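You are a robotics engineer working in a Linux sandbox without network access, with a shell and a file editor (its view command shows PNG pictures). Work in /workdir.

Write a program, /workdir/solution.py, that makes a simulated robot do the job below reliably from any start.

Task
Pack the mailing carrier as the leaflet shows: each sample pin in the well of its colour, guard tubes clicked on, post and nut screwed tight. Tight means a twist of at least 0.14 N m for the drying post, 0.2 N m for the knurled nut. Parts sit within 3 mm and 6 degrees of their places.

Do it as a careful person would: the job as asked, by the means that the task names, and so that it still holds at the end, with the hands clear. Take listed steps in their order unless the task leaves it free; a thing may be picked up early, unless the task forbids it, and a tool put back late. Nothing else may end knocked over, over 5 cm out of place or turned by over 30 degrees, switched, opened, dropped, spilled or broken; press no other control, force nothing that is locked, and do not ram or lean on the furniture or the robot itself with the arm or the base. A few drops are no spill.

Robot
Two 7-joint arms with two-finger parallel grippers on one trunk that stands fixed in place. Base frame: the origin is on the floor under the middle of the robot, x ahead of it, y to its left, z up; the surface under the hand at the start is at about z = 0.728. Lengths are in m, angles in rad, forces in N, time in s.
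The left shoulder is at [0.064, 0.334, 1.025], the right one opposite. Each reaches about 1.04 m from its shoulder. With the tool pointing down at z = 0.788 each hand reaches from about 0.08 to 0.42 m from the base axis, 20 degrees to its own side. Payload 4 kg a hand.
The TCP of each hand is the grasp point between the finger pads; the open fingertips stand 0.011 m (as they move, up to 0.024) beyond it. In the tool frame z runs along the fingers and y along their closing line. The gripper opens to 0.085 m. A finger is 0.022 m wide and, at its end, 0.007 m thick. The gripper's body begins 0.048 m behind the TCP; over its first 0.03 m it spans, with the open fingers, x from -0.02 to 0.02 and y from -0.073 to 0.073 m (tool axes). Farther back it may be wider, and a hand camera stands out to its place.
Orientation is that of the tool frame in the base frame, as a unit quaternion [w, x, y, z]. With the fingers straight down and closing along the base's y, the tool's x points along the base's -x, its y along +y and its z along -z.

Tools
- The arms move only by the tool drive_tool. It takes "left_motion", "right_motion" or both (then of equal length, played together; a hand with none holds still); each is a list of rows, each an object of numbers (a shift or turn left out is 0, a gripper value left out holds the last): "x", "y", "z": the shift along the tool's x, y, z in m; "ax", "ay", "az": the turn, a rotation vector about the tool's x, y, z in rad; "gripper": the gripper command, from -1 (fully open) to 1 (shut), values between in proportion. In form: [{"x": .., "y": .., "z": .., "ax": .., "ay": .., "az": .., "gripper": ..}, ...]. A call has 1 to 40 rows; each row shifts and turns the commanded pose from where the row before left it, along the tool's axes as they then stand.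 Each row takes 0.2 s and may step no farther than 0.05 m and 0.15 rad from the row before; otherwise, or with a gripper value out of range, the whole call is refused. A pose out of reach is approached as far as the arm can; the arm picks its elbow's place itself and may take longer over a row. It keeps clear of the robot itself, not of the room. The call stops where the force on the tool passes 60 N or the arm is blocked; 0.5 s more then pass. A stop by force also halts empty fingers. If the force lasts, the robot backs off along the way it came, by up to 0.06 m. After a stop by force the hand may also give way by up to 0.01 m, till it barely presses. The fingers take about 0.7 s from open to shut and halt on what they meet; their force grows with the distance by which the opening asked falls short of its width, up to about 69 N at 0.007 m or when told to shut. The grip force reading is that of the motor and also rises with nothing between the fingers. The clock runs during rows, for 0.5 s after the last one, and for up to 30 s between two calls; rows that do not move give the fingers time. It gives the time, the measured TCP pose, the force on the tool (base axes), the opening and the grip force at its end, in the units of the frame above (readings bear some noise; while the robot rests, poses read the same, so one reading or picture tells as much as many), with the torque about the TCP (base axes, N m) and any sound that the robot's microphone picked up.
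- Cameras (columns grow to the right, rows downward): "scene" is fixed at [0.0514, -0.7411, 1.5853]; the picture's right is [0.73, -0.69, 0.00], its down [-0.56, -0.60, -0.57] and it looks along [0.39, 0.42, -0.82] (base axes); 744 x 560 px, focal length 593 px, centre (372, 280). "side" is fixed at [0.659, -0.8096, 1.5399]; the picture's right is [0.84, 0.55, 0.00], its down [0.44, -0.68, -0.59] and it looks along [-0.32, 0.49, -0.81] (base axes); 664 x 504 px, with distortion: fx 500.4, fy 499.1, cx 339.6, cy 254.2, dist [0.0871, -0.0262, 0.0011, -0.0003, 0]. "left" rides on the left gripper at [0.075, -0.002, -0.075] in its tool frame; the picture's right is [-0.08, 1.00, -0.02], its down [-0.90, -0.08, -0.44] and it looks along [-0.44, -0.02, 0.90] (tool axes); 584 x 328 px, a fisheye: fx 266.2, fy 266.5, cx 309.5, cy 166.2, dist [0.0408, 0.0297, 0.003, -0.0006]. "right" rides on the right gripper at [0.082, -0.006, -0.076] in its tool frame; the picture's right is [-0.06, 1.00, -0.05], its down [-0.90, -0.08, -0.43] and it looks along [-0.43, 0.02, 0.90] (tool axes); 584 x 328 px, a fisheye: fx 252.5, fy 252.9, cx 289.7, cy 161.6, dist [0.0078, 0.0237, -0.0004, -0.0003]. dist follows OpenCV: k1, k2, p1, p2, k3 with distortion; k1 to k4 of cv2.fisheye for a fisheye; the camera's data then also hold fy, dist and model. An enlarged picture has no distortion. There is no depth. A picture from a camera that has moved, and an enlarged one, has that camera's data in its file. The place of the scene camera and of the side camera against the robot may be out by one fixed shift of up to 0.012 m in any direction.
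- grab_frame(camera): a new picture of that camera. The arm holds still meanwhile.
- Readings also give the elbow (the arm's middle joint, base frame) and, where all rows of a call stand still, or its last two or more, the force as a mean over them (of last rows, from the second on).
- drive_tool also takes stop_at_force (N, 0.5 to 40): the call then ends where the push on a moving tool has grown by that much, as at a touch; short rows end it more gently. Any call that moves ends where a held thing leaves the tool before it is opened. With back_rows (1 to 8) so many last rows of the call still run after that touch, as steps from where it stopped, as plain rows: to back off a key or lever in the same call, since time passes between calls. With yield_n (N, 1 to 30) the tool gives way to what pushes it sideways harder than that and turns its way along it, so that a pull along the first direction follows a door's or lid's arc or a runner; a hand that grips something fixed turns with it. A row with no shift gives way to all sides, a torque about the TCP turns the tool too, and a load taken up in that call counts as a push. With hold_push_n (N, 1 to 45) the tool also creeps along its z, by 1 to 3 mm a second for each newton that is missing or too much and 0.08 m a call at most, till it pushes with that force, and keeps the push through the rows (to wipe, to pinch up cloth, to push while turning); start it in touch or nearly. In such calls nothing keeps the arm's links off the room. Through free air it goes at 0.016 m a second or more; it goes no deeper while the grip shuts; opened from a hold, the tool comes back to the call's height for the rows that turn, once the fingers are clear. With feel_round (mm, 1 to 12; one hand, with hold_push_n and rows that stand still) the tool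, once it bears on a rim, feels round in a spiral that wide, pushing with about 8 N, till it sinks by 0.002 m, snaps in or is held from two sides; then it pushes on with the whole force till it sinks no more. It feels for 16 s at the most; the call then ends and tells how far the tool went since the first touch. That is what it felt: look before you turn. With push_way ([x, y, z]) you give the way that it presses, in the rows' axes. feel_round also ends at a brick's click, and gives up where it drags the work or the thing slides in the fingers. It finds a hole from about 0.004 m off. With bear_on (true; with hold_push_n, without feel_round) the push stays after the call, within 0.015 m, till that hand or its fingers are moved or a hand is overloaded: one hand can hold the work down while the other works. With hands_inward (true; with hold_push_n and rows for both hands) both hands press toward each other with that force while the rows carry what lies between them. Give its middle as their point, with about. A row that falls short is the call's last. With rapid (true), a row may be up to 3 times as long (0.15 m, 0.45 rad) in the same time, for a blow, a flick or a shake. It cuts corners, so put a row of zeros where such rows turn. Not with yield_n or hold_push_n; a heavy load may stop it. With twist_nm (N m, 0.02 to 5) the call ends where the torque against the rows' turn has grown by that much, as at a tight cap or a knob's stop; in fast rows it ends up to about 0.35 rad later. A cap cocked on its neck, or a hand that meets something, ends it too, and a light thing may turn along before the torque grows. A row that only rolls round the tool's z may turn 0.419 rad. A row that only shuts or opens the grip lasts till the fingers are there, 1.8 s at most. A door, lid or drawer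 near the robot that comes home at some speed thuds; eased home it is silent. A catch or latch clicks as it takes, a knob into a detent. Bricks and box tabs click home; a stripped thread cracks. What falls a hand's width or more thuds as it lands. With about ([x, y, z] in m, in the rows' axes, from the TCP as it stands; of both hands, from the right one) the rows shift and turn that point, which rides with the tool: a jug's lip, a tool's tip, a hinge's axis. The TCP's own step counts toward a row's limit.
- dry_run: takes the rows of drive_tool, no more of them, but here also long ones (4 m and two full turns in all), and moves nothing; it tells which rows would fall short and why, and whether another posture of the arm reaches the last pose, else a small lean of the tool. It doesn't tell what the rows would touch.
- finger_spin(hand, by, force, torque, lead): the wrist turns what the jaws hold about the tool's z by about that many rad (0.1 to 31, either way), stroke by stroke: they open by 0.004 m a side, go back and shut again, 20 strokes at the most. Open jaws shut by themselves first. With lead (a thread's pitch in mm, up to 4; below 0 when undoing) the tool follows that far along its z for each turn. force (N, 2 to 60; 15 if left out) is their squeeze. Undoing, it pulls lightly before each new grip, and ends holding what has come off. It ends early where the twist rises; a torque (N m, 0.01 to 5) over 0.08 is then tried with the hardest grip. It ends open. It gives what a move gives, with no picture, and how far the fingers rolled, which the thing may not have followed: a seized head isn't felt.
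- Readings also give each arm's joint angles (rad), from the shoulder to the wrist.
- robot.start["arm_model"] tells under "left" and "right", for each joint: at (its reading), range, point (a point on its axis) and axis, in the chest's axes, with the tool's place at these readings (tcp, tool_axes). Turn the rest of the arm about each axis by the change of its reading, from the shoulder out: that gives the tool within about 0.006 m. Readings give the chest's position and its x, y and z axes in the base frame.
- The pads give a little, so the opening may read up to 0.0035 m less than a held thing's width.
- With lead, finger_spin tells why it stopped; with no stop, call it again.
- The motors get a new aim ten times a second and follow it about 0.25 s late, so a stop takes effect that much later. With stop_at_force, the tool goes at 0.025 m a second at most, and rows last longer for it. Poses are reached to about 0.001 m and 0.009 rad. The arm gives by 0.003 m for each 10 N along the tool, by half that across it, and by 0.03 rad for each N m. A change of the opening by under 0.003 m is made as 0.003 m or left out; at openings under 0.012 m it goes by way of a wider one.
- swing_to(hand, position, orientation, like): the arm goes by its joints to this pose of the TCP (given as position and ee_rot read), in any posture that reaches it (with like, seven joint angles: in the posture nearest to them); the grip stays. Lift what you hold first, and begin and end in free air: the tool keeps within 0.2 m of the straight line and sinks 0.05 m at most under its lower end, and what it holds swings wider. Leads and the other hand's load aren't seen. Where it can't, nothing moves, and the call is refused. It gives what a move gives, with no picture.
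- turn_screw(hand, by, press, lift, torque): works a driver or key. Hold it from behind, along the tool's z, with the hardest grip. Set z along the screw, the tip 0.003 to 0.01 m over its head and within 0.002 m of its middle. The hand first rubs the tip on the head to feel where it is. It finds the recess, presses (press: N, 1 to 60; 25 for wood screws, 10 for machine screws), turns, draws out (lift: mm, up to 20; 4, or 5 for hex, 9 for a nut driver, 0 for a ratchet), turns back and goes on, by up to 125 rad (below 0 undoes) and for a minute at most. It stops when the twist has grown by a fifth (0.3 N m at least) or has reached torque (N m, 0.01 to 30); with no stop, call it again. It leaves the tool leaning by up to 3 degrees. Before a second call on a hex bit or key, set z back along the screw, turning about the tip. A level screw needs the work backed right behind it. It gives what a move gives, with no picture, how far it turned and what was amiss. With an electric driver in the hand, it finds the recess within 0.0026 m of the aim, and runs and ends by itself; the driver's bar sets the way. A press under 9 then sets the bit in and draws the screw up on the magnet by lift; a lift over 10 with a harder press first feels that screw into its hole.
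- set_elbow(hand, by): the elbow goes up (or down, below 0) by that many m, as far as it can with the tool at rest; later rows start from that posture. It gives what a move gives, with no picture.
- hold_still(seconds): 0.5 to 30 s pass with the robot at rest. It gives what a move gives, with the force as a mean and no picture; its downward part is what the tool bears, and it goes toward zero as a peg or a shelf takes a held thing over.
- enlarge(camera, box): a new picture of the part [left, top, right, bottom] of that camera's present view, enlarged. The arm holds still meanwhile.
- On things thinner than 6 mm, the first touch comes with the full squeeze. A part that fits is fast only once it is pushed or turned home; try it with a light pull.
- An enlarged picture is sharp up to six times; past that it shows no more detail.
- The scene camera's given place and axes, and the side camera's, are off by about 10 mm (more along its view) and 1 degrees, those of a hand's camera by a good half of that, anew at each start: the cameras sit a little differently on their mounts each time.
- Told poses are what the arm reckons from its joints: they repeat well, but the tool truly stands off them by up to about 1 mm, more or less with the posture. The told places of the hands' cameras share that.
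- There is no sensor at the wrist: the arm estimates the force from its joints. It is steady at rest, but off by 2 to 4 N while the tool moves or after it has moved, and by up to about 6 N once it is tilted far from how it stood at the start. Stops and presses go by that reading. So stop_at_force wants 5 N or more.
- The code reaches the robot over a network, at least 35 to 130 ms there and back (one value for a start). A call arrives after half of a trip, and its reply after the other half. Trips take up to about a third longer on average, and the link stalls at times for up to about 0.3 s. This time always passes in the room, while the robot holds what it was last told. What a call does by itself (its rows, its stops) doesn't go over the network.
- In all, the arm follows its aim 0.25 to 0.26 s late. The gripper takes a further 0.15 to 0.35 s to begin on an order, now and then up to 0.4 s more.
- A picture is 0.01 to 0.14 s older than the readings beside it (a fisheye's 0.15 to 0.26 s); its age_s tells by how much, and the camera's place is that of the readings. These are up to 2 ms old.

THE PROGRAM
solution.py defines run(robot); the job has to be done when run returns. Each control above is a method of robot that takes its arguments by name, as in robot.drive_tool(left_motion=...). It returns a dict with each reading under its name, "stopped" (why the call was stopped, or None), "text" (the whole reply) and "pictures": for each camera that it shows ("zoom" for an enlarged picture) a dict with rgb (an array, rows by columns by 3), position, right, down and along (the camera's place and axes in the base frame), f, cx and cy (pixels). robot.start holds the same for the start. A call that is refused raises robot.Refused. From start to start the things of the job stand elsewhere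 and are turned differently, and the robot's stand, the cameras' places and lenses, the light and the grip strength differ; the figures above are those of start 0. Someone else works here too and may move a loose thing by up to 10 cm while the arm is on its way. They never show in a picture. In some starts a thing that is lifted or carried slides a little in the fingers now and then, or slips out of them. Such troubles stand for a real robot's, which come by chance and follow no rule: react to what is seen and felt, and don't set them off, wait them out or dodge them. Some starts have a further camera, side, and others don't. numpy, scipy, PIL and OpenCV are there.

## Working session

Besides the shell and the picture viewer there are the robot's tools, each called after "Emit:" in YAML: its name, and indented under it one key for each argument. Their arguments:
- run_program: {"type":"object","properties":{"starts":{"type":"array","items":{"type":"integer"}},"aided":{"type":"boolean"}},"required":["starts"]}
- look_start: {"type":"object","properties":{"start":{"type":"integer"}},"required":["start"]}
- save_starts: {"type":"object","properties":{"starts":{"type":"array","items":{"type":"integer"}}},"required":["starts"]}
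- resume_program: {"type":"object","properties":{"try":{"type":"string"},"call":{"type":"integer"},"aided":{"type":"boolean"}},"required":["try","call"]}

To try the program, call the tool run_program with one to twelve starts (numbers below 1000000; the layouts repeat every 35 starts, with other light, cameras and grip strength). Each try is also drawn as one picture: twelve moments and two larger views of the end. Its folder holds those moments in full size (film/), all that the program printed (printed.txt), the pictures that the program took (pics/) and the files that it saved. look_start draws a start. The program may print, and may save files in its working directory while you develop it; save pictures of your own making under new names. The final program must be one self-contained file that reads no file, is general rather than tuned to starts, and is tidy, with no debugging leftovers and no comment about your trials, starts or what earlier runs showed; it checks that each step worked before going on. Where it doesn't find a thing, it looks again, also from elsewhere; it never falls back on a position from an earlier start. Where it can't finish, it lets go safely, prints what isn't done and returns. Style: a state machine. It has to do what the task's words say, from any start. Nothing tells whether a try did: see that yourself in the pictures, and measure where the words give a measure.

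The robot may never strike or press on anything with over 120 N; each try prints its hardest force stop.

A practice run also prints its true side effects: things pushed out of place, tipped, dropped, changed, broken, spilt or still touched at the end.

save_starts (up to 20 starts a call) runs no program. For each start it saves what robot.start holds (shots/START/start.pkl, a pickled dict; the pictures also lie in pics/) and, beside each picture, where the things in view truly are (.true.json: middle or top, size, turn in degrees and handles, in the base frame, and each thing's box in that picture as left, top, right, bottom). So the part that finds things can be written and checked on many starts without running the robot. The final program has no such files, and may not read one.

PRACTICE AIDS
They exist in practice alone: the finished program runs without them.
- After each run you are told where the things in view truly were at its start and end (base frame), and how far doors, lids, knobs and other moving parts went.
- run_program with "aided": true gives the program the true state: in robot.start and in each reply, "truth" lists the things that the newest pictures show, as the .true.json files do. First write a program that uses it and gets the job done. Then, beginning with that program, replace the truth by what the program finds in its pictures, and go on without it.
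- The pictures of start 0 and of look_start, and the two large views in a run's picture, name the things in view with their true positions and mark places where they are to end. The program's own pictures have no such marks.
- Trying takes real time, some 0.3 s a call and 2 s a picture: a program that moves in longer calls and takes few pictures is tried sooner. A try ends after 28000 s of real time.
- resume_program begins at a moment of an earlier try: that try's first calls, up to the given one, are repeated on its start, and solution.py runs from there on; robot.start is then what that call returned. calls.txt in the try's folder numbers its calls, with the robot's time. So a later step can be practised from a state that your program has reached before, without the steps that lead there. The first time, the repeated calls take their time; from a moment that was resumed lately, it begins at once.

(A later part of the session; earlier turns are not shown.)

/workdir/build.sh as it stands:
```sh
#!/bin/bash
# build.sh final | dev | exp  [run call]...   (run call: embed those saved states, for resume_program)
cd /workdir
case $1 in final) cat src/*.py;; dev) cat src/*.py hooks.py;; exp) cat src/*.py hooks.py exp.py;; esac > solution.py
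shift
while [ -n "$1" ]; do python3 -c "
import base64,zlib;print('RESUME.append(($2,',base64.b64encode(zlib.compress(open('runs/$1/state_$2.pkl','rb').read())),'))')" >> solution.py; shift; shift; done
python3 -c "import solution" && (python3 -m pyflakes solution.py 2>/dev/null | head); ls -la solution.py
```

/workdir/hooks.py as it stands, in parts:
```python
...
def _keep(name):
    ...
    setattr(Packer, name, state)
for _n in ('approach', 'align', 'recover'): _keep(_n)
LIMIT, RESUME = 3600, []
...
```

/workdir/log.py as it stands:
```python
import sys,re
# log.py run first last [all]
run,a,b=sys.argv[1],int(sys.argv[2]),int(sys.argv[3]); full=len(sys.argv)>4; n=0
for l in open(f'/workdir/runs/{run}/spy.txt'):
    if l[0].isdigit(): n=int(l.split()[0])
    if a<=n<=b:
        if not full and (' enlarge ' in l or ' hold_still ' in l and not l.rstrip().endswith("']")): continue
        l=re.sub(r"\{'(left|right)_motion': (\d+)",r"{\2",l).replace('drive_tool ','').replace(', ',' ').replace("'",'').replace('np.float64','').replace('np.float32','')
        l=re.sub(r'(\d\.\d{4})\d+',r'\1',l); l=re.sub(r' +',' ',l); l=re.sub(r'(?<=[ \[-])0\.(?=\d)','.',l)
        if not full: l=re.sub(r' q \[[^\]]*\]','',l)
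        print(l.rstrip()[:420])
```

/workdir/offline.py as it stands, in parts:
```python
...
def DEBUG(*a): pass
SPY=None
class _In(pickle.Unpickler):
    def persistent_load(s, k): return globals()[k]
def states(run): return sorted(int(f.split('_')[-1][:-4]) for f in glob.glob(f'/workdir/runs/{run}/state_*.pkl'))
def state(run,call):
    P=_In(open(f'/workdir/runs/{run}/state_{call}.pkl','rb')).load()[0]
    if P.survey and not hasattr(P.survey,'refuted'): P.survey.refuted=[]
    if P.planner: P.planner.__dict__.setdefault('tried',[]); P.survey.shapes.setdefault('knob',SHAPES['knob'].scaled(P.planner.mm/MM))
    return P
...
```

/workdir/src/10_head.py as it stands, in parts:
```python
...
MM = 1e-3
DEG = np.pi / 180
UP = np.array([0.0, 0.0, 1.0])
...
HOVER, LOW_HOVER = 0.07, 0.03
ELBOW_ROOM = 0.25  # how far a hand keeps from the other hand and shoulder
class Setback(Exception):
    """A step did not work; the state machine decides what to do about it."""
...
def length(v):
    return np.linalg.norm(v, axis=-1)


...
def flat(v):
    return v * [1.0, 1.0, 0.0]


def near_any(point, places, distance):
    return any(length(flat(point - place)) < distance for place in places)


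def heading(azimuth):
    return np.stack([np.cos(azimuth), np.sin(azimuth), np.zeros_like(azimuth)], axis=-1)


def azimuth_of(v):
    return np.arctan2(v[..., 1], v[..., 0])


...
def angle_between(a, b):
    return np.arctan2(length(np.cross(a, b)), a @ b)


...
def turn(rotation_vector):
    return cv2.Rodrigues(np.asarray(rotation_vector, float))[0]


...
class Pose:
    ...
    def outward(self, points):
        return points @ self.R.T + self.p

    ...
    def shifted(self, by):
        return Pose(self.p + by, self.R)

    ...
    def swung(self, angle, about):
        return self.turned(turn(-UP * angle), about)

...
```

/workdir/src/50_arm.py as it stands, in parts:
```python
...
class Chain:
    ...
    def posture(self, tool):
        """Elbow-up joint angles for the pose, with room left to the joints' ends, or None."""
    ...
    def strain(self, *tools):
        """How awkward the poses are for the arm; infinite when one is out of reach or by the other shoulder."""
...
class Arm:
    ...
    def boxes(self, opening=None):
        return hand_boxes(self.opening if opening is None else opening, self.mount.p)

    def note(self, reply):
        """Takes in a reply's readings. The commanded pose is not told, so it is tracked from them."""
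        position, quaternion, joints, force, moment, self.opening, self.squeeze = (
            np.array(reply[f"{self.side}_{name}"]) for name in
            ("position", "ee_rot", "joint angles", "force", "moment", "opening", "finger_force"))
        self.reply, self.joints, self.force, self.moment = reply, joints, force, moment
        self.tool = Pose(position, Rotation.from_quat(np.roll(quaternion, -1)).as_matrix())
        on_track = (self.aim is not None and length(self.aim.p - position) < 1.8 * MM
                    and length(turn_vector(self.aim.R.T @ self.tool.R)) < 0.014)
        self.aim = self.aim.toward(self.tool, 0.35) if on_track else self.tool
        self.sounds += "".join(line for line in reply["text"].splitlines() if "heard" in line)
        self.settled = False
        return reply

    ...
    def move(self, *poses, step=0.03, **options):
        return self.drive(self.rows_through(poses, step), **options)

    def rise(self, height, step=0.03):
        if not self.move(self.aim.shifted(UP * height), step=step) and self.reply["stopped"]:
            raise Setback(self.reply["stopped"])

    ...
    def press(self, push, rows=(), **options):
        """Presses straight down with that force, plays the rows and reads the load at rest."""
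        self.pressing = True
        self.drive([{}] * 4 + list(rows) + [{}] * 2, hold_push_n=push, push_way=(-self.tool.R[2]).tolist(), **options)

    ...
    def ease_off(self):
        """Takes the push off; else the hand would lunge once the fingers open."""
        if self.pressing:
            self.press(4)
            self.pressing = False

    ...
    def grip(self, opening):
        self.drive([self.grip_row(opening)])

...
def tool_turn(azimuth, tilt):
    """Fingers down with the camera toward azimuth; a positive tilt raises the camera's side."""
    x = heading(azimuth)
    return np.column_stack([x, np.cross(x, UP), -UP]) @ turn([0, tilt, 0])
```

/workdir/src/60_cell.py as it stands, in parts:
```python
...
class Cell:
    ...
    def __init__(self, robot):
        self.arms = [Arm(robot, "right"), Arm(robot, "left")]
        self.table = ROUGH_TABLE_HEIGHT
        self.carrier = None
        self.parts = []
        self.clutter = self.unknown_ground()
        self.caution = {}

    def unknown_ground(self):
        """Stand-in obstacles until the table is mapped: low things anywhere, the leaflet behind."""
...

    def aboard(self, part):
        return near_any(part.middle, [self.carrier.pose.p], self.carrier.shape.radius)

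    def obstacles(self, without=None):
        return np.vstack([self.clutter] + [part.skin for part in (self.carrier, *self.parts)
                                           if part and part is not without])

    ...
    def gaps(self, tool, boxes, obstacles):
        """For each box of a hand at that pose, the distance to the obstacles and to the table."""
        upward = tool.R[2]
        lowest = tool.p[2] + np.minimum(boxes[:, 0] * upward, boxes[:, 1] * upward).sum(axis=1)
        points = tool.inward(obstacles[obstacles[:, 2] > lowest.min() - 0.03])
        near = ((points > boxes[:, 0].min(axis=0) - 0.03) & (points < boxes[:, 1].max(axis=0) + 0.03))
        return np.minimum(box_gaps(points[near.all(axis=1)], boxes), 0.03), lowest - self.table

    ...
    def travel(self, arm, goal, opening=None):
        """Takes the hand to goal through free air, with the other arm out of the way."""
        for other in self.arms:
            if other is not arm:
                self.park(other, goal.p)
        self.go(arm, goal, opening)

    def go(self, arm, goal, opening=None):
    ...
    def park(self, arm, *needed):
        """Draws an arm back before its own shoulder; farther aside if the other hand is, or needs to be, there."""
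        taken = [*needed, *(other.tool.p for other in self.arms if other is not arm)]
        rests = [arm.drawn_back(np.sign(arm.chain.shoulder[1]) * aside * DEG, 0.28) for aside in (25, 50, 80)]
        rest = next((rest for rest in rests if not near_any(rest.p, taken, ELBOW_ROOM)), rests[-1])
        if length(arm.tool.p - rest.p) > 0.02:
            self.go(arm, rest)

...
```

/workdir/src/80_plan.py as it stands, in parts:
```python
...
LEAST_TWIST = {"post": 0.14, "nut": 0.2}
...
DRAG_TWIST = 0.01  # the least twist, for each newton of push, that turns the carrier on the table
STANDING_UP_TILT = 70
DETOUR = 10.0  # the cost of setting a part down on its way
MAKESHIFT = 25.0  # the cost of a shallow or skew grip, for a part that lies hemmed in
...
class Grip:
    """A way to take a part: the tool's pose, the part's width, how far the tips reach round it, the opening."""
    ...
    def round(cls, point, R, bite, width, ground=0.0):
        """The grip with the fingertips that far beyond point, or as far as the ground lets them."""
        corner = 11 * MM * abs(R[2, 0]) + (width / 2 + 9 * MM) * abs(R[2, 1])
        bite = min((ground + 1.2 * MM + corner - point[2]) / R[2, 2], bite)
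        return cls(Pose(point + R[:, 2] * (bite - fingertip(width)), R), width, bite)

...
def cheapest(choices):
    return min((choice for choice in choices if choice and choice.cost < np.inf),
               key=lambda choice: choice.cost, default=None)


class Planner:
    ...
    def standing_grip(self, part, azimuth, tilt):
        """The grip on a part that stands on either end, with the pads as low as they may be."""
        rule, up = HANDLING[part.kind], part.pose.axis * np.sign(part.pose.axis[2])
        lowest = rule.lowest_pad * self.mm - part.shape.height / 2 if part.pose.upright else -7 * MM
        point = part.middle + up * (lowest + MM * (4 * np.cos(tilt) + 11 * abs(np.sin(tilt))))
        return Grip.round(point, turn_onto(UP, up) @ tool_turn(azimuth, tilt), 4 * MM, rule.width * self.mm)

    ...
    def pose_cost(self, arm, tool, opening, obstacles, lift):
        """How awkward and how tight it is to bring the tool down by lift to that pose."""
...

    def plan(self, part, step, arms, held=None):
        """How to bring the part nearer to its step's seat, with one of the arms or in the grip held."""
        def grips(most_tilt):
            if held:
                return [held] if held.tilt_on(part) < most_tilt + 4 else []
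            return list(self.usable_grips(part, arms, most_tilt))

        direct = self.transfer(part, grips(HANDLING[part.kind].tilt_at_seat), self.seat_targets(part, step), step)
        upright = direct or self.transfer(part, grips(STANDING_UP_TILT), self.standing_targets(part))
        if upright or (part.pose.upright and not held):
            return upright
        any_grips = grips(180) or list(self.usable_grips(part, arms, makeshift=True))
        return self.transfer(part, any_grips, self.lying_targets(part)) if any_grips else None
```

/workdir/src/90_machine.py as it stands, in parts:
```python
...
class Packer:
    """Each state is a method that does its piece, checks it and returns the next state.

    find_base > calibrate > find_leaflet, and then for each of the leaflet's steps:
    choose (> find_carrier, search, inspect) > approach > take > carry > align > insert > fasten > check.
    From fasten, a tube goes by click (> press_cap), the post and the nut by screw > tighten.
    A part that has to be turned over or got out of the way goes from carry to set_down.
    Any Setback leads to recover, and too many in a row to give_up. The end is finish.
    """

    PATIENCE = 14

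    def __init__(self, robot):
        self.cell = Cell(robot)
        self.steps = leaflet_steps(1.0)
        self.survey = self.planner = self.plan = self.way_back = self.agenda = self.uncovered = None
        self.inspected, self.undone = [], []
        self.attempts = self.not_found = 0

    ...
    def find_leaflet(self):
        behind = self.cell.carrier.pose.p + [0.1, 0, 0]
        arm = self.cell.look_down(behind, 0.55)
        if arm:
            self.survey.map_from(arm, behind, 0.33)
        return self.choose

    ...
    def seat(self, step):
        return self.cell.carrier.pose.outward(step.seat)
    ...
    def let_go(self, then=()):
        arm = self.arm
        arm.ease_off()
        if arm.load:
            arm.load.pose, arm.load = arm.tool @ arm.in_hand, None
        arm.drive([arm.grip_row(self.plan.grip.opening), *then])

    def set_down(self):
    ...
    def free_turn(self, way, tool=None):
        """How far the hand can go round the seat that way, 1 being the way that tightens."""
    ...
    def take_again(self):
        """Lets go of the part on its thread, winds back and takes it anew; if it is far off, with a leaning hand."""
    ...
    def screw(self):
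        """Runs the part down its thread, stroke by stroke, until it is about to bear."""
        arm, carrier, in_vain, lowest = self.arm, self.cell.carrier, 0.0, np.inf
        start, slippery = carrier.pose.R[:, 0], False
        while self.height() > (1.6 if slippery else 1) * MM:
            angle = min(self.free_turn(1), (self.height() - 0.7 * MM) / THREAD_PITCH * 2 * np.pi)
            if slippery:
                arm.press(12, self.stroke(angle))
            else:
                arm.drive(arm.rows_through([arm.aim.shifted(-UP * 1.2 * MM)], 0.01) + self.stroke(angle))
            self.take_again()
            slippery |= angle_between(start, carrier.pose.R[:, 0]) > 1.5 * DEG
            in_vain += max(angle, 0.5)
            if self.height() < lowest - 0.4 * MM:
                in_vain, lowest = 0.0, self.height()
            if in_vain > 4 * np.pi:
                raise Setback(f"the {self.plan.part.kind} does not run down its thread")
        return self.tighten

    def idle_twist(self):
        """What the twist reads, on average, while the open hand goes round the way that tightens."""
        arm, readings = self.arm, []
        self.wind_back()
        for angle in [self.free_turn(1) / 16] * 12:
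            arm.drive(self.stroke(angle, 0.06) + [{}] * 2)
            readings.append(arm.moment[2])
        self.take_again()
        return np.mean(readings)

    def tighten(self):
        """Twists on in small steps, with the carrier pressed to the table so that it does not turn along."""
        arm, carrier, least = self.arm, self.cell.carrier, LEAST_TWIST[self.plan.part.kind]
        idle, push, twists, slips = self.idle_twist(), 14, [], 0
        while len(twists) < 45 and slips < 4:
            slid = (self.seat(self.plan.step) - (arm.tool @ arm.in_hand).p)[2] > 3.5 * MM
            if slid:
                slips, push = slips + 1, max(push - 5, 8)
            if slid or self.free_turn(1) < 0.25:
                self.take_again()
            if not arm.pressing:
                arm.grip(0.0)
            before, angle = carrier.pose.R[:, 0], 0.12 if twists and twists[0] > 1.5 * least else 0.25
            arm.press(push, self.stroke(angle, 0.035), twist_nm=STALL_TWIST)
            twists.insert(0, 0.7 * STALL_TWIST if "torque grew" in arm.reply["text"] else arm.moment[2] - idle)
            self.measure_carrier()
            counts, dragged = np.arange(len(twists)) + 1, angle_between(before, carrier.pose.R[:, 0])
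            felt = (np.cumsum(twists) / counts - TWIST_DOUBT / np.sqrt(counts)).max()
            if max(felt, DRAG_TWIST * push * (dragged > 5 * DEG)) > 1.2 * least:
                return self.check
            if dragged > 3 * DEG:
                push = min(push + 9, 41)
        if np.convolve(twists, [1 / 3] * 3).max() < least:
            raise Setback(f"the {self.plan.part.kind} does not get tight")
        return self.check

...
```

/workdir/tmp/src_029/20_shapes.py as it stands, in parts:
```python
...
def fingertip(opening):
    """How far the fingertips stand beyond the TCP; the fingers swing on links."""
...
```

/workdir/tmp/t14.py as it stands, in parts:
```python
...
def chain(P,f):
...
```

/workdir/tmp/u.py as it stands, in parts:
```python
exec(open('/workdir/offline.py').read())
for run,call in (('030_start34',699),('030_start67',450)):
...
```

```bash
cd /workdir && python3 log.py 030_start28 1212 1262 | grep -v "# fit " | cut -c1-200
```

```text
1212 1964.2 tighten/press r {14 hold_push_n: 14 push_way: [-.0074 -.0035 .9999] twist_nm: .6} p [.6319 -.0454 .8908] F [-2.0 -1.1 14.1] M [.05 .19 .14] w .0287 35.3
 # twist .04 dragged .14 slid 0 push 14
1215 1969.3 tighten/press r {14 hold_push_n: 14 push_way: [-.0067 -.0042 .9999] twist_nm: .6} p [.6326 -.0449 .8908] F [-.2 .0 14.5] M [.1 .21 .31] w .0287 35.4
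 # twist .21 dragged .42 slid 0 push 14
1218 1974.4 tighten/press r {14 hold_push_n: 14 push_way: [-.0090 -.0042 .9999] twist_nm: .6} p [.6326 -.0448 .8907] F [.4 .0 13.2] M [-.03 .14 .07] w .0287 36.0
 # twist -.03 dragged .05 slid 0 push 14
1221 1980.3 tighten/press r {14 hold_push_n: 14 push_way: [-.0095 -.0030 .9999] twist_nm: .6} p [.6328 -.0446 .8907] F [.3 -.4 13.6] M [-.08 -.03 .26] w .0287 35.2
 # twist .16 dragged 3.64 slid 0 push 14
1224 1985.3 tighten/press r {14 hold_push_n: 23 push_way: [-.0106 -.0081 .9999] twist_nm: .6} p [.6342 -.0443 .8894] F [.6 .6 22.3] M [.11 -.11 .48] w .0293 35.9
 # twist .38 dragged 2.12 slid 0 push 23
1227 1989.6 tighten/press r {10 hold_push_n: 23 push_way: [-.0260 .0003 .9996] twist_nm: .6} p [.6341 -.0442 .886] F [1.0 1.5 21.1] M [-.05 .13 .18] w .0293 34.5
 # twist .08 dragged .29 slid 0 push 23
1230 1993.0 let_go/ease_off/press r {6 hold_push_n: 4 push_way: [-.0219 -6.5991e-05 .9997]} p [.6323 -.0455 .8855] F [1.2 1.0 3.5] M [.31 .0 .16] w .0293 34.3
1231 1997.4 take_again/wind_back/let_go r {17} p [.6323 -.0469 .8836] F [-.2 .0 .9] M [-.11 .13 .13] w .0415 .0
 # fitted nut [-.13 -.33 .11] .61 carrier [632.74 -45.43 739.68] 3.9 .61
1235 2008.4 tighten/take_again r {2} p [.6322 -.0452 .8899] F [.6 .1 .4] M [.04 .25 .04] w .0415 .2
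1236 2009.6 take_again/close_fingers/grip r {1} p [.6325 -.0455 .8901] F [.1 .3 1.0] M [.12 .11 .08] w .0287 18.5
1237 2010.3 tighten/grip r {1} p [.6325 -.0455 .8901] F [.6 .5 .9] M [.05 .14 .11] w .0287 36.0
1238 2014.1 tighten/press r {14 hold_push_n: 18 push_way: [-.0035 -.0027 .9999] twist_nm: .6} p [.635 -.0438 .889] F [-1.2 -.4 17.6] M [.13 .2 .24] w .0287 35.3
 # twist .14 dragged 10.02 slid 1 push 18
1241 2021.8 tighten/press r {14 hold_push_n: 27 push_way: [-.0003 -.0116 .9999] twist_nm: .6} p [.6355 -.0435 .876] F [-1.2 -1.1 24.9] M [-.01 .39 .21] w .0287 35.6
 # twist .11 dragged .07 slid 1 push 27
1244 2025.2 let_go/ease_off/press r {6 hold_push_n: 4 push_way: [-.0028 -.0158 .9998]} p [.6339 -.0443 .8761] F [2.4 1.6 4.3] M [.2 .18 .16] w .0287 35.4
1245 2027.4 take_again/wind_back/let_go r {6} p [.6324 -.0457 .8736] F [.2 .3 .2] M [-.09 .0 .07] w .0409 .3
 # fitted nut [ .16 -.24 .03] .58 carrier [630.79 -45.99 739.69] -6.39 .58
1249 2060.3 tighten/take_again r {5} p [.6313 -.0458 .8912] F [-.3 -1.0 -.7] M [.14 .05 .1] w .0409 .1
1250 2061.5 take_again/close_fingers/grip r {1} p [.6313 -.0464 .8917] F [-.1 -1.4 1.9] M [.18 .08 .07] w .0287 18.4
1251 2062.3 tighten/grip r {1} p [.6313 -.0464 .8917] F [.1 -1.3 2.2] M [.17 .11 .05] w .0287 35.8
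1252 2066.4 tighten/press r {14 hold_push_n: 22 push_way: [-.0021 -.0055 .9999] twist_nm: .6} p [.6338 -.0446 .8885] F [.4 .3 21.4] M [-.13 .19 .21] w .0293 34.9
 # twist .11 dragged 5.1 slid 2 push 22
1255 2073.8 tighten/press r {14 hold_push_n: 31 push_way: [-.0005 -.0178 .9998] twist_nm: .6} p [.6349 -.0445 .8757] F [1.3 .0 30.3] M [-.25 .9 .31] w .0287 34.2
 # twist .21 dragged 8.46 slid 2 push 31
1258 2078.5 let_go/ease_off/press r {6 hold_push_n: 4 push_way: [.0039 -.0151 .9998]} p [.6314 -.0458 .876] F [1.3 .8 4.7] M [-.09 .19 .16] w .0287 34.0
1259 2079.6 check/let_go r {1} p [.6305 -.0466 .8742] F [.6 .8 .8] M [-.03 .18 .19] w .0415 .1
1260 2081.2 check/rise r {5} p [.631 -.0465 .925] F [-.2 .0 .0] M [-.03 .0 .02] w .0415 .1
```

```bash
cd /workdir
cat > tmp/brace.py <<'E'
exec(open('/workdir/offline.py').read())
def hand_points(arm): return np.vstack([np.stack(np.meshgrid(*np.linspace(lo,hi,6).T),-1).reshape(-1,3) for lo,hi in arm.boxes(0.042)])
for run in sys.argv[1:]:
    P=state(run,states(run)[-1]); cell=P.cell; mm=P.planner.mm; c=cell.carrier.pose.p; out=[]
    if P.plan.part.kind!='nut': continue
    for arm in (P.arm,*[a for a in cell.arms if a is not P.arm]):
        helper=next(a for a in cell.arms if a is not arm); seat=P.seat(P.plan.step)
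        plumb=replace(P.plan.part,pose=Pose(seat,np.eye(3)))
        tool=next((t for t in (P.planner.standing_grip(plumb,azimuth_of(c-arm.chain.shoulder),k*DEG).tool for k in (0,7,14)) if arm.chain.posture(t) is not None),None)
        if tool is None: continue
        swept=np.vstack([tool.swung(a,seat).outward(hand_points(arm)) for a in np.linspace(-2,2,17)]); obs=np.vstack([cell.obstacles(P.plan.part),swept]); res=[]
        for aside,tilt,roll in itertools.product((-15,0,15,30,45,60),(50,60,70),(0,90,-90)):
            az=azimuth_of(c-helper.chain.shoulder)-np.sign(helper.chain.shoulder[1])*aside*DEG
            R=tool_turn(az,tilt*DEG)@turn(UP*roll*DEG); pose=Pose(c+UP*(92.1*mm+0.016)-48*mm*heading(az)-R[:,2]*fingertip(0),R)
            s=helper.chain.strain(pose,pose.shifted(UP*.03-.06*heading(az)))
            if s<np.inf: res.append((round(float(cell.gaps(pose,helper.boxes(0.0),obs)[0][4:].min()/MM)),round(s,1),aside,tilt,roll))
        out.append(f"{arm.side[0]} works d={length(flat(c-helper.chain.shoulder)):.2f} n={len(res)} {sorted(res,key=lambda r:(-r[0],r[1]))[:2]}")
    print(run,*out,sep=' | ',flush=True)
E
(timeout 500 python3 tmp/brace.py 030_start{24,28,30,61,62,66,68,69} > tmp/a.txt 2>&1 & timeout 500 python3 tmp/brace.py 026_start{105,109,114,115} 027_start{117,121,122,125} > tmp/b.txt 2>&1; wait); cat tmp/a.txt tmp/b.txt
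```

```text
030_start24 | r works d=0.75 n=41 [(7, 0.7, -15, 70, 0), (4, 0.4, 15, 70, 0)] | l works d=0.47 n=6 [(12, 0.5, 60, 70, 90), (12, 0.7, 60, 70, -90)]
030_start28 | r works d=0.68 n=30 [(10, 0.6, 30, 70, 0), (10, 0.6, 30, 70, 90)] | l works d=0.63 n=22 [(13, 0.8, 60, 70, 90), (13, 1.0, 30, 70, -90)]
030_start30 | r works d=0.60 n=16 [(18, 1.2, 30, 70, 0), (13, 1.3, 30, 70, 90)] | l works d=0.72 n=42 [(9, 0.4, 30, 70, -90), (9, 0.6, 15, 70, 90)]
030_start61 | l works d=0.70 n=39 [(18, 0.5, 30, 70, -90), (18, 0.7, 30, 70, 90)] | r works d=0.65 n=22 [(17, 0.8, 60, 70, -90), (17, 0.9, 30, 70, 90)]
030_start62 | r works d=0.59 n=13 [(11, 0.7, 60, 70, -90), (11, 1.1, 60, 70, 90)] | l works d=0.60 n=15 [(19, 0.7, 60, 70, 90), (19, 1.1, 60, 70, -90)]
030_start66 | r works d=0.57 n=13 [(18, 0.7, 60, 70, -90), (18, 1.0, 60, 70, 90)] | l works d=0.45 n=6 [(15, 0.5, 60, 70, 90), (15, 0.6, 60, 70, -90)]
030_start68 | r works d=0.67 n=31 [(14, 0.7, 30, 70, 90), (14, 0.8, 30, 70, -90)] | l works d=0.59 n=13 [(12, 0.7, 60, 70, 90), (12, 1.1, 60, 70, -90)]
030_start69 | r works d=0.73 n=41 [(20, 0.5, -15, 70, 0), (17, 0.4, 15, 70, 0)] | l works d=0.72 n=42 [(14, 0.4, 30, 70, -90), (14, 0.6, -15, 70, 90)]
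026_start105 | r works d=0.72 n=41 [(6, 0.4, 30, 70, 90), (6, 0.6, 15, 70, 90)] | l works d=0.46 n=6 [(12, 0.5, 60, 70, 90), (12, 0.7, 60, 70, -90)]
026_start109 | r works d=0.60 n=15 [(18, 0.7, 60, 70, -90), (18, 1.2, 60, 70, 90)] | l works d=0.60 n=15 [(13, 0.7, 60, 70, 90), (13, 1.1, 60, 70, -90)]
026_start114 | l works d=0.80 n=43 [(18, 0.2, -15, 70, 0), (12, 0.3, -15, 70, 90)]
026_start115 | l works d=0.53 n=6 [(5, 0.7, 60, 70, 90), (5, 0.9, 60, 70, -90)] | r works d=0.56 n=7 [(9, 0.7, 60, 70, -90), (9, 1.0, 60, 70, 90)]
027_start117 | l works d=0.57 n=10 [(8, 0.7, 60, 70, 90), (8, 1.0, 60, 70, -90)] | r works d=0.65 n=22 [(12, 0.8, 30, 70, 90), (12, 0.8, 60, 70, -90)]
027_start121 | l works d=0.70 n=39 [(11, 0.5, 30, 70, -90), (11, 0.6, 30, 70, 90)] | r works d=0.57 n=7 [(17, 1.0, 60, 70, 90), (10, 0.7, 60, 70, -90)]
027_start122 | r works d=0.64 n=22 [(15, 0.8, 60, 70, -90), (15, 0.9, 30, 70, 90)] | l works d=0.63 n=16 [(19, 0.8, 60, 70, 90), (19, 1.0, 30, 70, 90)]
027_start125 | r works d=0.70 n=39 [(20, 0.8, -15, 70, 0), (16, 0.5, 30, 70, 90)] | l works d=0.74 n=41 [(14, 0.5, -15, 70, 90), (14, 0.5, -15, 70, -90)]
```

```bash
cd /workdir && python3 - <<'E'
def sub(p,a,b):
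    s=open(p).read(); assert s.count(a)==1,(p,a,s.count(a)); open(p,'w').write(s.replace(a,b))
sub('src/50_arm.py','''    def note(self, reply):''','''    def sweep(self, point, opening):
        """Points all through the room that the hand takes in going to and fro round the plumb line through point."""
        points = np.vstack([list(itertools.product(*np.linspace(*box, 6).T)) for box in self.boxes(opening)])
        angles = np.linspace(-2, 2, 17) - self.chain.signs[6] * self.joints[6]
        return np.vstack([self.tool.swung(angle, point).outward(points) for angle in angles])

    def note(self, reply):''')
c='src/60_cell.py'
sub(c,'''        self.caution = {}

    def unknown''','''        self.reserved = []
        self.caution = {}

    def unknown''')
sub(c,'''        return np.vstack([self.clutter] + [part.skin for part in (self.carrier, *self.parts)
                                           if part and part is not without])''','''        skins = [part.skin for part in (self.carrier, *self.parts) if part and part is not without]
        return np.vstack([self.clutter, *self.reserved, *skins])''')
sub(c,'''    def aboard(self, part):''','''    def other(self, arm):
        return self.arms[arm is self.arms[0]]

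    def aboard(self, part):''')
sub(c,'''        for other in self.arms:
            if other is not arm:
                self.park(other, goal.p)
''','''        self.park(self.other(arm), goal.p)
''')
sub(c,'[*needed, *(other.tool.p for other in self.arms if other is not arm)]','[*needed, self.other(arm).tool.p]')
p='src/80_plan.py'
sub(p,'STANDING_UP_TILT = 70\n','BRACING_PUSH = 20\nCOVER_TOP = 92.1\nSTANDING_UP_TILT = 70\n')
sub(p,'''    def plan(self, part, step, arms, held=None):''','''    def bracing(self, arm):
        """How the arm can bring its shut fingers, nearly level, over the edge of the fitted cover, or None."""
        top, obstacles = self.cell.carrier.pose.p + UP * (COVER_TOP * self.mm + 0.017), self.cell.obstacles()

        def way(aside, tilt, roll):
            azimuth = azimuth_of(top - arm.chain.shoulder) - np.sign(arm.chain.shoulder[1]) * aside * DEG
            R = tool_turn(azimuth, tilt * DEG) @ turn(UP * roll * DEG)
            tool = Pose(top - 50 * self.mm * heading(azimuth) - R[:, 2] * fingertip(0.0), R)
            return Grip(tool, 0.0, 0.0, arm=arm, cost=self.pose_cost(arm, tool, 0.0, obstacles, 0.0)
                        + arm.chain.strain(tool.shifted(-HOVER * tool.axis)))

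        return cheapest(itertools.starmap(way, itertools.product(range(0, 61, 15), (64, 72), (0, 90, -90))))

    def plan(self, part, step, arms, held=None):''')
m='src/90_machine.py'
sub(m,'the post and the nut by screw > tighten.','the post by screw > tighten,\n    and the nut by screw > brace > tighten.')
sub(m,'self.agenda = self.uncovered = None','self.agenda = self.uncovered = self.bracing = None')
sub(m,'''does not run down its thread")
        return self.tighten
''','''does not run down its thread")
        return self.brace if self.plan.part.kind == "nut" and self.attempts < self.PATIENCE / 2 else self.tighten

    def brace(self):
        """Has the other hand bear on the cover's edge, if it can get there, to keep the carrier from turning."""
        helper = self.cell.other(self.arm)
        self.cell.reserved = [self.arm.sweep(self.seat(self.plan.step), self.plan.grip.opening)]
        self.bracing = self.planner.bracing(helper)
        if self.bracing:
            tool = self.bracing.tool
            self.cell.go(helper, tool.shifted(-HOVER * tool.axis), 0.0)
            helper.move(tool, tool.shifted(-UP * 0.012), step=0.004, stop_at_force=8)
            if not near_any(helper.tool.p, [tool.p], 5 * MM):
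                raise Setback("the other hand did not get to the cover")
            helper.press(BRACING_PUSH, bear_on=True)
        return self.tighten

    def unbrace(self):
        bracing, self.bracing = self.bracing, None
        if bracing:
            helper, tool = bracing.arm, bracing.tool
            helper.ease_off()
            if length(helper.tool.p - tool.p) < HOVER - 5 * MM:
                helper.move(helper.aim.shifted(UP * 8 * MM), tool.shifted(-HOVER * tool.axis), step=0.006)
            self.cell.park(helper)
        self.cell.reserved = []
''')
s=open(m).read()
sub(m,s[s.index('    def tighten(self):'):s.index('            if not arm.pressing:\n                arm.grip(0.0)')],'''    def tighten(self):
        """Twists on in small steps, pressing as hard as is needed to keep the carrier from turning along."""
        arm, carrier, least = self.arm, self.cell.carrier, LEAST_TWIST[self.plan.part.kind]
        idle, push, twists, slips, slid = self.idle_twist(), 6 if self.bracing else 14, [], 0, False
        while len(twists) < 45 and slips < 4:
            if slid:
                slips, push = slips + 1, max(push - 5, 6)
            if slid or self.free_turn(1) < 0.25:
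                self.take_again()
''')
sub(m,'''            if max(felt, DRAG_TWIST * push * (dragged > 5 * DEG)) > 1.2 * least:
                return self.check
            if dragged > 3 * DEG:
''','''            slid = abs((self.seat(self.plan.step) - (arm.tool @ arm.in_hand).p)[2]) > 3.5 * MM
            if max(felt, DRAG_TWIST * push * (dragged > 5 * DEG and not slid)) > 1.2 * least:
                return self.check
            if dragged > 3 * DEG and not slid:
''')
sub(m,'''self.cell.carrier
        self.let_go()
        self.arm.rise(0.05''','''self.cell.carrier
        self.let_go()
        self.unbrace()
        self.arm.rise(0.05''')
sub(m,'''        arm.ease_off()
        if arm.load:
            part.pose = arm.tool @ arm.in_hand
        if arm.load and self.on_seat''','''        arm.ease_off()
        self.unbrace()
        if arm.load:
            part.pose = arm.tool @ arm.in_hand
        if arm.load and self.on_seat''')
sub('hooks.py',"for _n in ('approach', 'align', 'recover'): _keep(_n)","for _n in ('approach', 'align', 'recover', 'brace'): _keep(_n)\nCell.reserved, Packer.bracing = [], None")
sub('offline.py',"SPY=None\n","SPY=None\nCell.reserved, Packer.bracing = [], None\n")
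E
cat > tmp/brace2.py <<'E'
exec(open('/workdir/offline.py').read())
for run in sys.argv[1:]:
    P=state(run,states(run)[-1]); cell=P.cell; c=cell.carrier.pose.p; arm=P.arm; helper=cell.other(arm); seat=P.seat(P.plan.step)
    P.plan.part.pose=Pose(seat,np.eye(3))
    arm.tool=arm.aim=next(t for t in (P.planner.standing_grip(P.plan.part,azimuth_of(c-arm.chain.shoulder),k*DEG).tool for k in (0,7,14)) if arm.chain.posture(t) is not None); arm.joints=arm.chain.posture(arm.tool)
    info=[]
    def drive(rows,**o):
        gap=9; bad=0
        for r in rows:
            helper.aim=helper.aim@Pose(np.array([r.get(k,0.) for k in 'xyz']),turn([r.get(k,0.) for k in ('ax','ay','az')]))
            gap=min(gap,cell.gaps(helper.aim,helper.boxes(0.0),cell.obstacles())[0][4:].min()); bad+=helper.chain.posture(helper.aim) is None
        helper.tool=helper.aim; helper.joints=helper.chain.posture(helper.aim); helper.opening=0.0
        if 'hold_push_n' not in o: info.append(f"{len(rows)}r gap{gap/MM:.0f} bad{bad}")
        return True
    helper.drive=drive; t=time.time(); P.brace(); q=helper.joints; b=P.bracing; P.unbrace()
    print(run,helper.side,b and (round(b.cost,1),round(angle_between(b.tool.axis,-UP)/DEG)),np.round(q,1),*info,round(time.time()-t),'s',flush=True)
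E
(timeout 500 python3 tmp/brace2.py 030_start{24,28,30,61,62,66,68,69} > tmp/a.txt 2>&1 & timeout 500 python3 tmp/brace2.py 026_start{105,109,114,115} 027_start{117,121,122,125} > tmp/b.txt 2>&1; wait); cat tmp/a.txt tmp/b.txt
```

```text
030_start24 left (np.float64(1.8), 72) [ 0.7  1.   0.   2.   0.5 -1.1 -0.1] 22r gap30 bad1 21r gap10 bad0 14r gap10 bad0 22r gap30 bad0 1 s
030_start28 left (np.float64(1.9), 72) [ 0.1  1.   0.   2.   1.  -1.2 -0.2] 21r gap30 bad0 21r gap16 bad0 14r gap16 bad0 21r gap30 bad0 1 s
030_start30 left (np.float64(2.8), 72) [-0.2  1.   0.   2.2  1.1 -1.3  0.1] 21r gap30 bad2 21r gap23 bad0 14r gap23 bad0 21r gap30 bad2 1 s
030_start61 right (np.float64(1.8), 72) [ 0.1  1.  -0.   1.9  1.  -1.1  1.4] 26r gap30 bad2 21r gap21 bad0 14r gap24 bad0 26r gap30 bad0 1 s
030_start62 left (np.float64(2.5), 72) [-0.1  1.1  0.   1.6 -1.3  1.4  1.1] 12r gap30 bad0 21r gap14 bad0 14r gap17 bad0 11r gap30 bad0 1 s
030_start66 left (np.float64(2.2), 72) [ 0.2  1.1  0.   1.6 -1.3  1.3  1.2] 13r gap30 bad0 21r gap23 bad0 14r gap23 bad0 13r gap30 bad0 1 s
030_start68 left (np.float64(2.1), 72) [ 0.2  1.   0.   2.   1.  -1.2  1.5] 27r gap30 bad1 21r gap16 bad0 14r gap19 bad0 27r gap30 bad0 1 s
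030_start69 left (np.float64(1.4), 72) [ 0.1  1.1  0.   1.8  1.  -1.1 -0.2] 22r gap30 bad0 21r gap22 bad0 14r gap22 bad0 23r gap30 bad0 1 s
026_start105 left (np.float64(2.2), 72) [ 0.5  1.1  0.   1.8  1.  -1.1  1.3] 30r gap30 bad0 21r gap9 bad0 14r gap12 bad0 30r gap30 bad0 1 s
026_start109 left (np.float64(2.3), 72) [-0.1  1.1  0.   1.5 -1.3  1.4  1.1] 12r gap30 bad0 21r gap22 bad0 14r gap22 bad0 12r gap30 bad0 1 s
026_start114 right (np.float64(1.3), 72) [ 0.5  1.1 -0.   1.8  0.5 -1.  -0.1] 22r gap30 bad0 21r gap13 bad0 14r gap13 bad0 22r gap30 bad0 1 s
026_start115 right (np.float64(2.7), 72) [-0.1  1.1 -0.   1.7 -1.3  1.3  1.2] 12r gap30 bad0 21r gap8 bad0 14r gap11 bad0 11r gap30 bad0 1 s
027_start117 right (np.float64(2.6), 72) [-0.2  1.1 -0.   1.6 -1.3  1.4  1.1] 11r gap30 bad0 21r gap11 bad0 14r gap14 bad0 11r gap30 bad0 1 s
027_start121 right (np.float64(1.9), 72) [ 0.3  1.  -0.   1.9  1.  -1.1 -0.2] 23r gap30 bad1 21r gap12 bad0 14r gap12 bad0 23r gap30 bad0 1 s
027_start122 left (np.float64(2.5), 72) [-0.1  1.2  0.   1.4 -1.3  1.4  1. ] 12r gap30 bad0 21r gap18 bad0 14r gap21 bad0 12r gap30 bad0 1 s
027_start125 left (np.float64(1.6), 72) [-0.   1.   0.   1.9  1.  -1.1 -0.2] 22r gap30 bad0 21r gap19 bad0 14r gap20 bad0 22r gap30 bad0 1 s
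```

```bash
cd /workdir && python3 - <<'E'
p='src/90_machine.py'; s=open(p).read(); a='abs((self.seat(self.plan.step) - (arm.tool @ arm.in_hand).p)[2]) > 3.5'; assert a in s
open(p,'w').write(s.replace(a,'(self.seat(self.plan.step) - (arm.tool @ arm.in_hand).p)[2] > 3.5'))
E
./build.sh dev && rm -rf tmp/src_031 && cp -r src tmp/src_031 && awk 'length>120{print FILENAME": "FNR}' src/*.py; grep -n "def tighten" -A27 src/90_machine.py
```

```text
-rw-r--r-- 1 agent agent 122454 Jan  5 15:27 solution.py
460:    def tighten(self):
461-        """Twists on in small steps, pressing as hard as is needed to keep the carrier from turning along."""
462-        arm, carrier, least = self.arm, self.cell.carrier, LEAST_TWIST[self.plan.part.kind]
463-        idle, push, twists, slips, slid = self.idle_twist(), 6 if self.bracing else 14, [], 0, False
464-        while len(twists) < 45 and slips < 4:
465-            if slid:
466-                slips, push = slips + 1, max(push - 5, 6)
467-            if slid or self.free_turn(1) < 0.25:
468-                self.take_again()
469-            if not arm.pressing:
470-                arm.grip(0.0)
471-            before, angle = carrier.pose.R[:, 0], 0.12 if twists and twists[0] > 1.5 * least else 0.25
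472-            arm.press(push, self.stroke(angle, 0.035), twist_nm=STALL_TWIST)
473-            twists.insert(0, 0.7 * STALL_TWIST if "torque grew" in arm.reply["text"] else arm.moment[2] - idle)
474-            self.measure_carrier()
475-            counts, dragged = np.arange(len(twists)) + 1, angle_between(before, carrier.pose.R[:, 0])
476-            felt = (np.cumsum(twists) / counts - TWIST_DOUBT / np.sqrt(counts)).max()
477-            slid = (self.seat(self.plan.step) - (arm.tool @ arm.in_hand).p)[2] > 3.5 * MM
478-            if max(felt, DRAG_TWIST * push * (dragged > 5 * DEG and not slid)) > 1.2 * least:
479-                return self.check
480-            if dragged > 3 * DEG and not slid:
481-                push = min(push + 9, 41)
482-        if np.convolve(twists, [1 / 3] * 3).max() < least:
483-            raise Setback(f"the {self.plan.part.kind} does not get tight")
484-        return self.check
485-
486-    def check(self):
487-        step, part, carrier = self.plan.step, self.plan.part, self.cell.carrier
```

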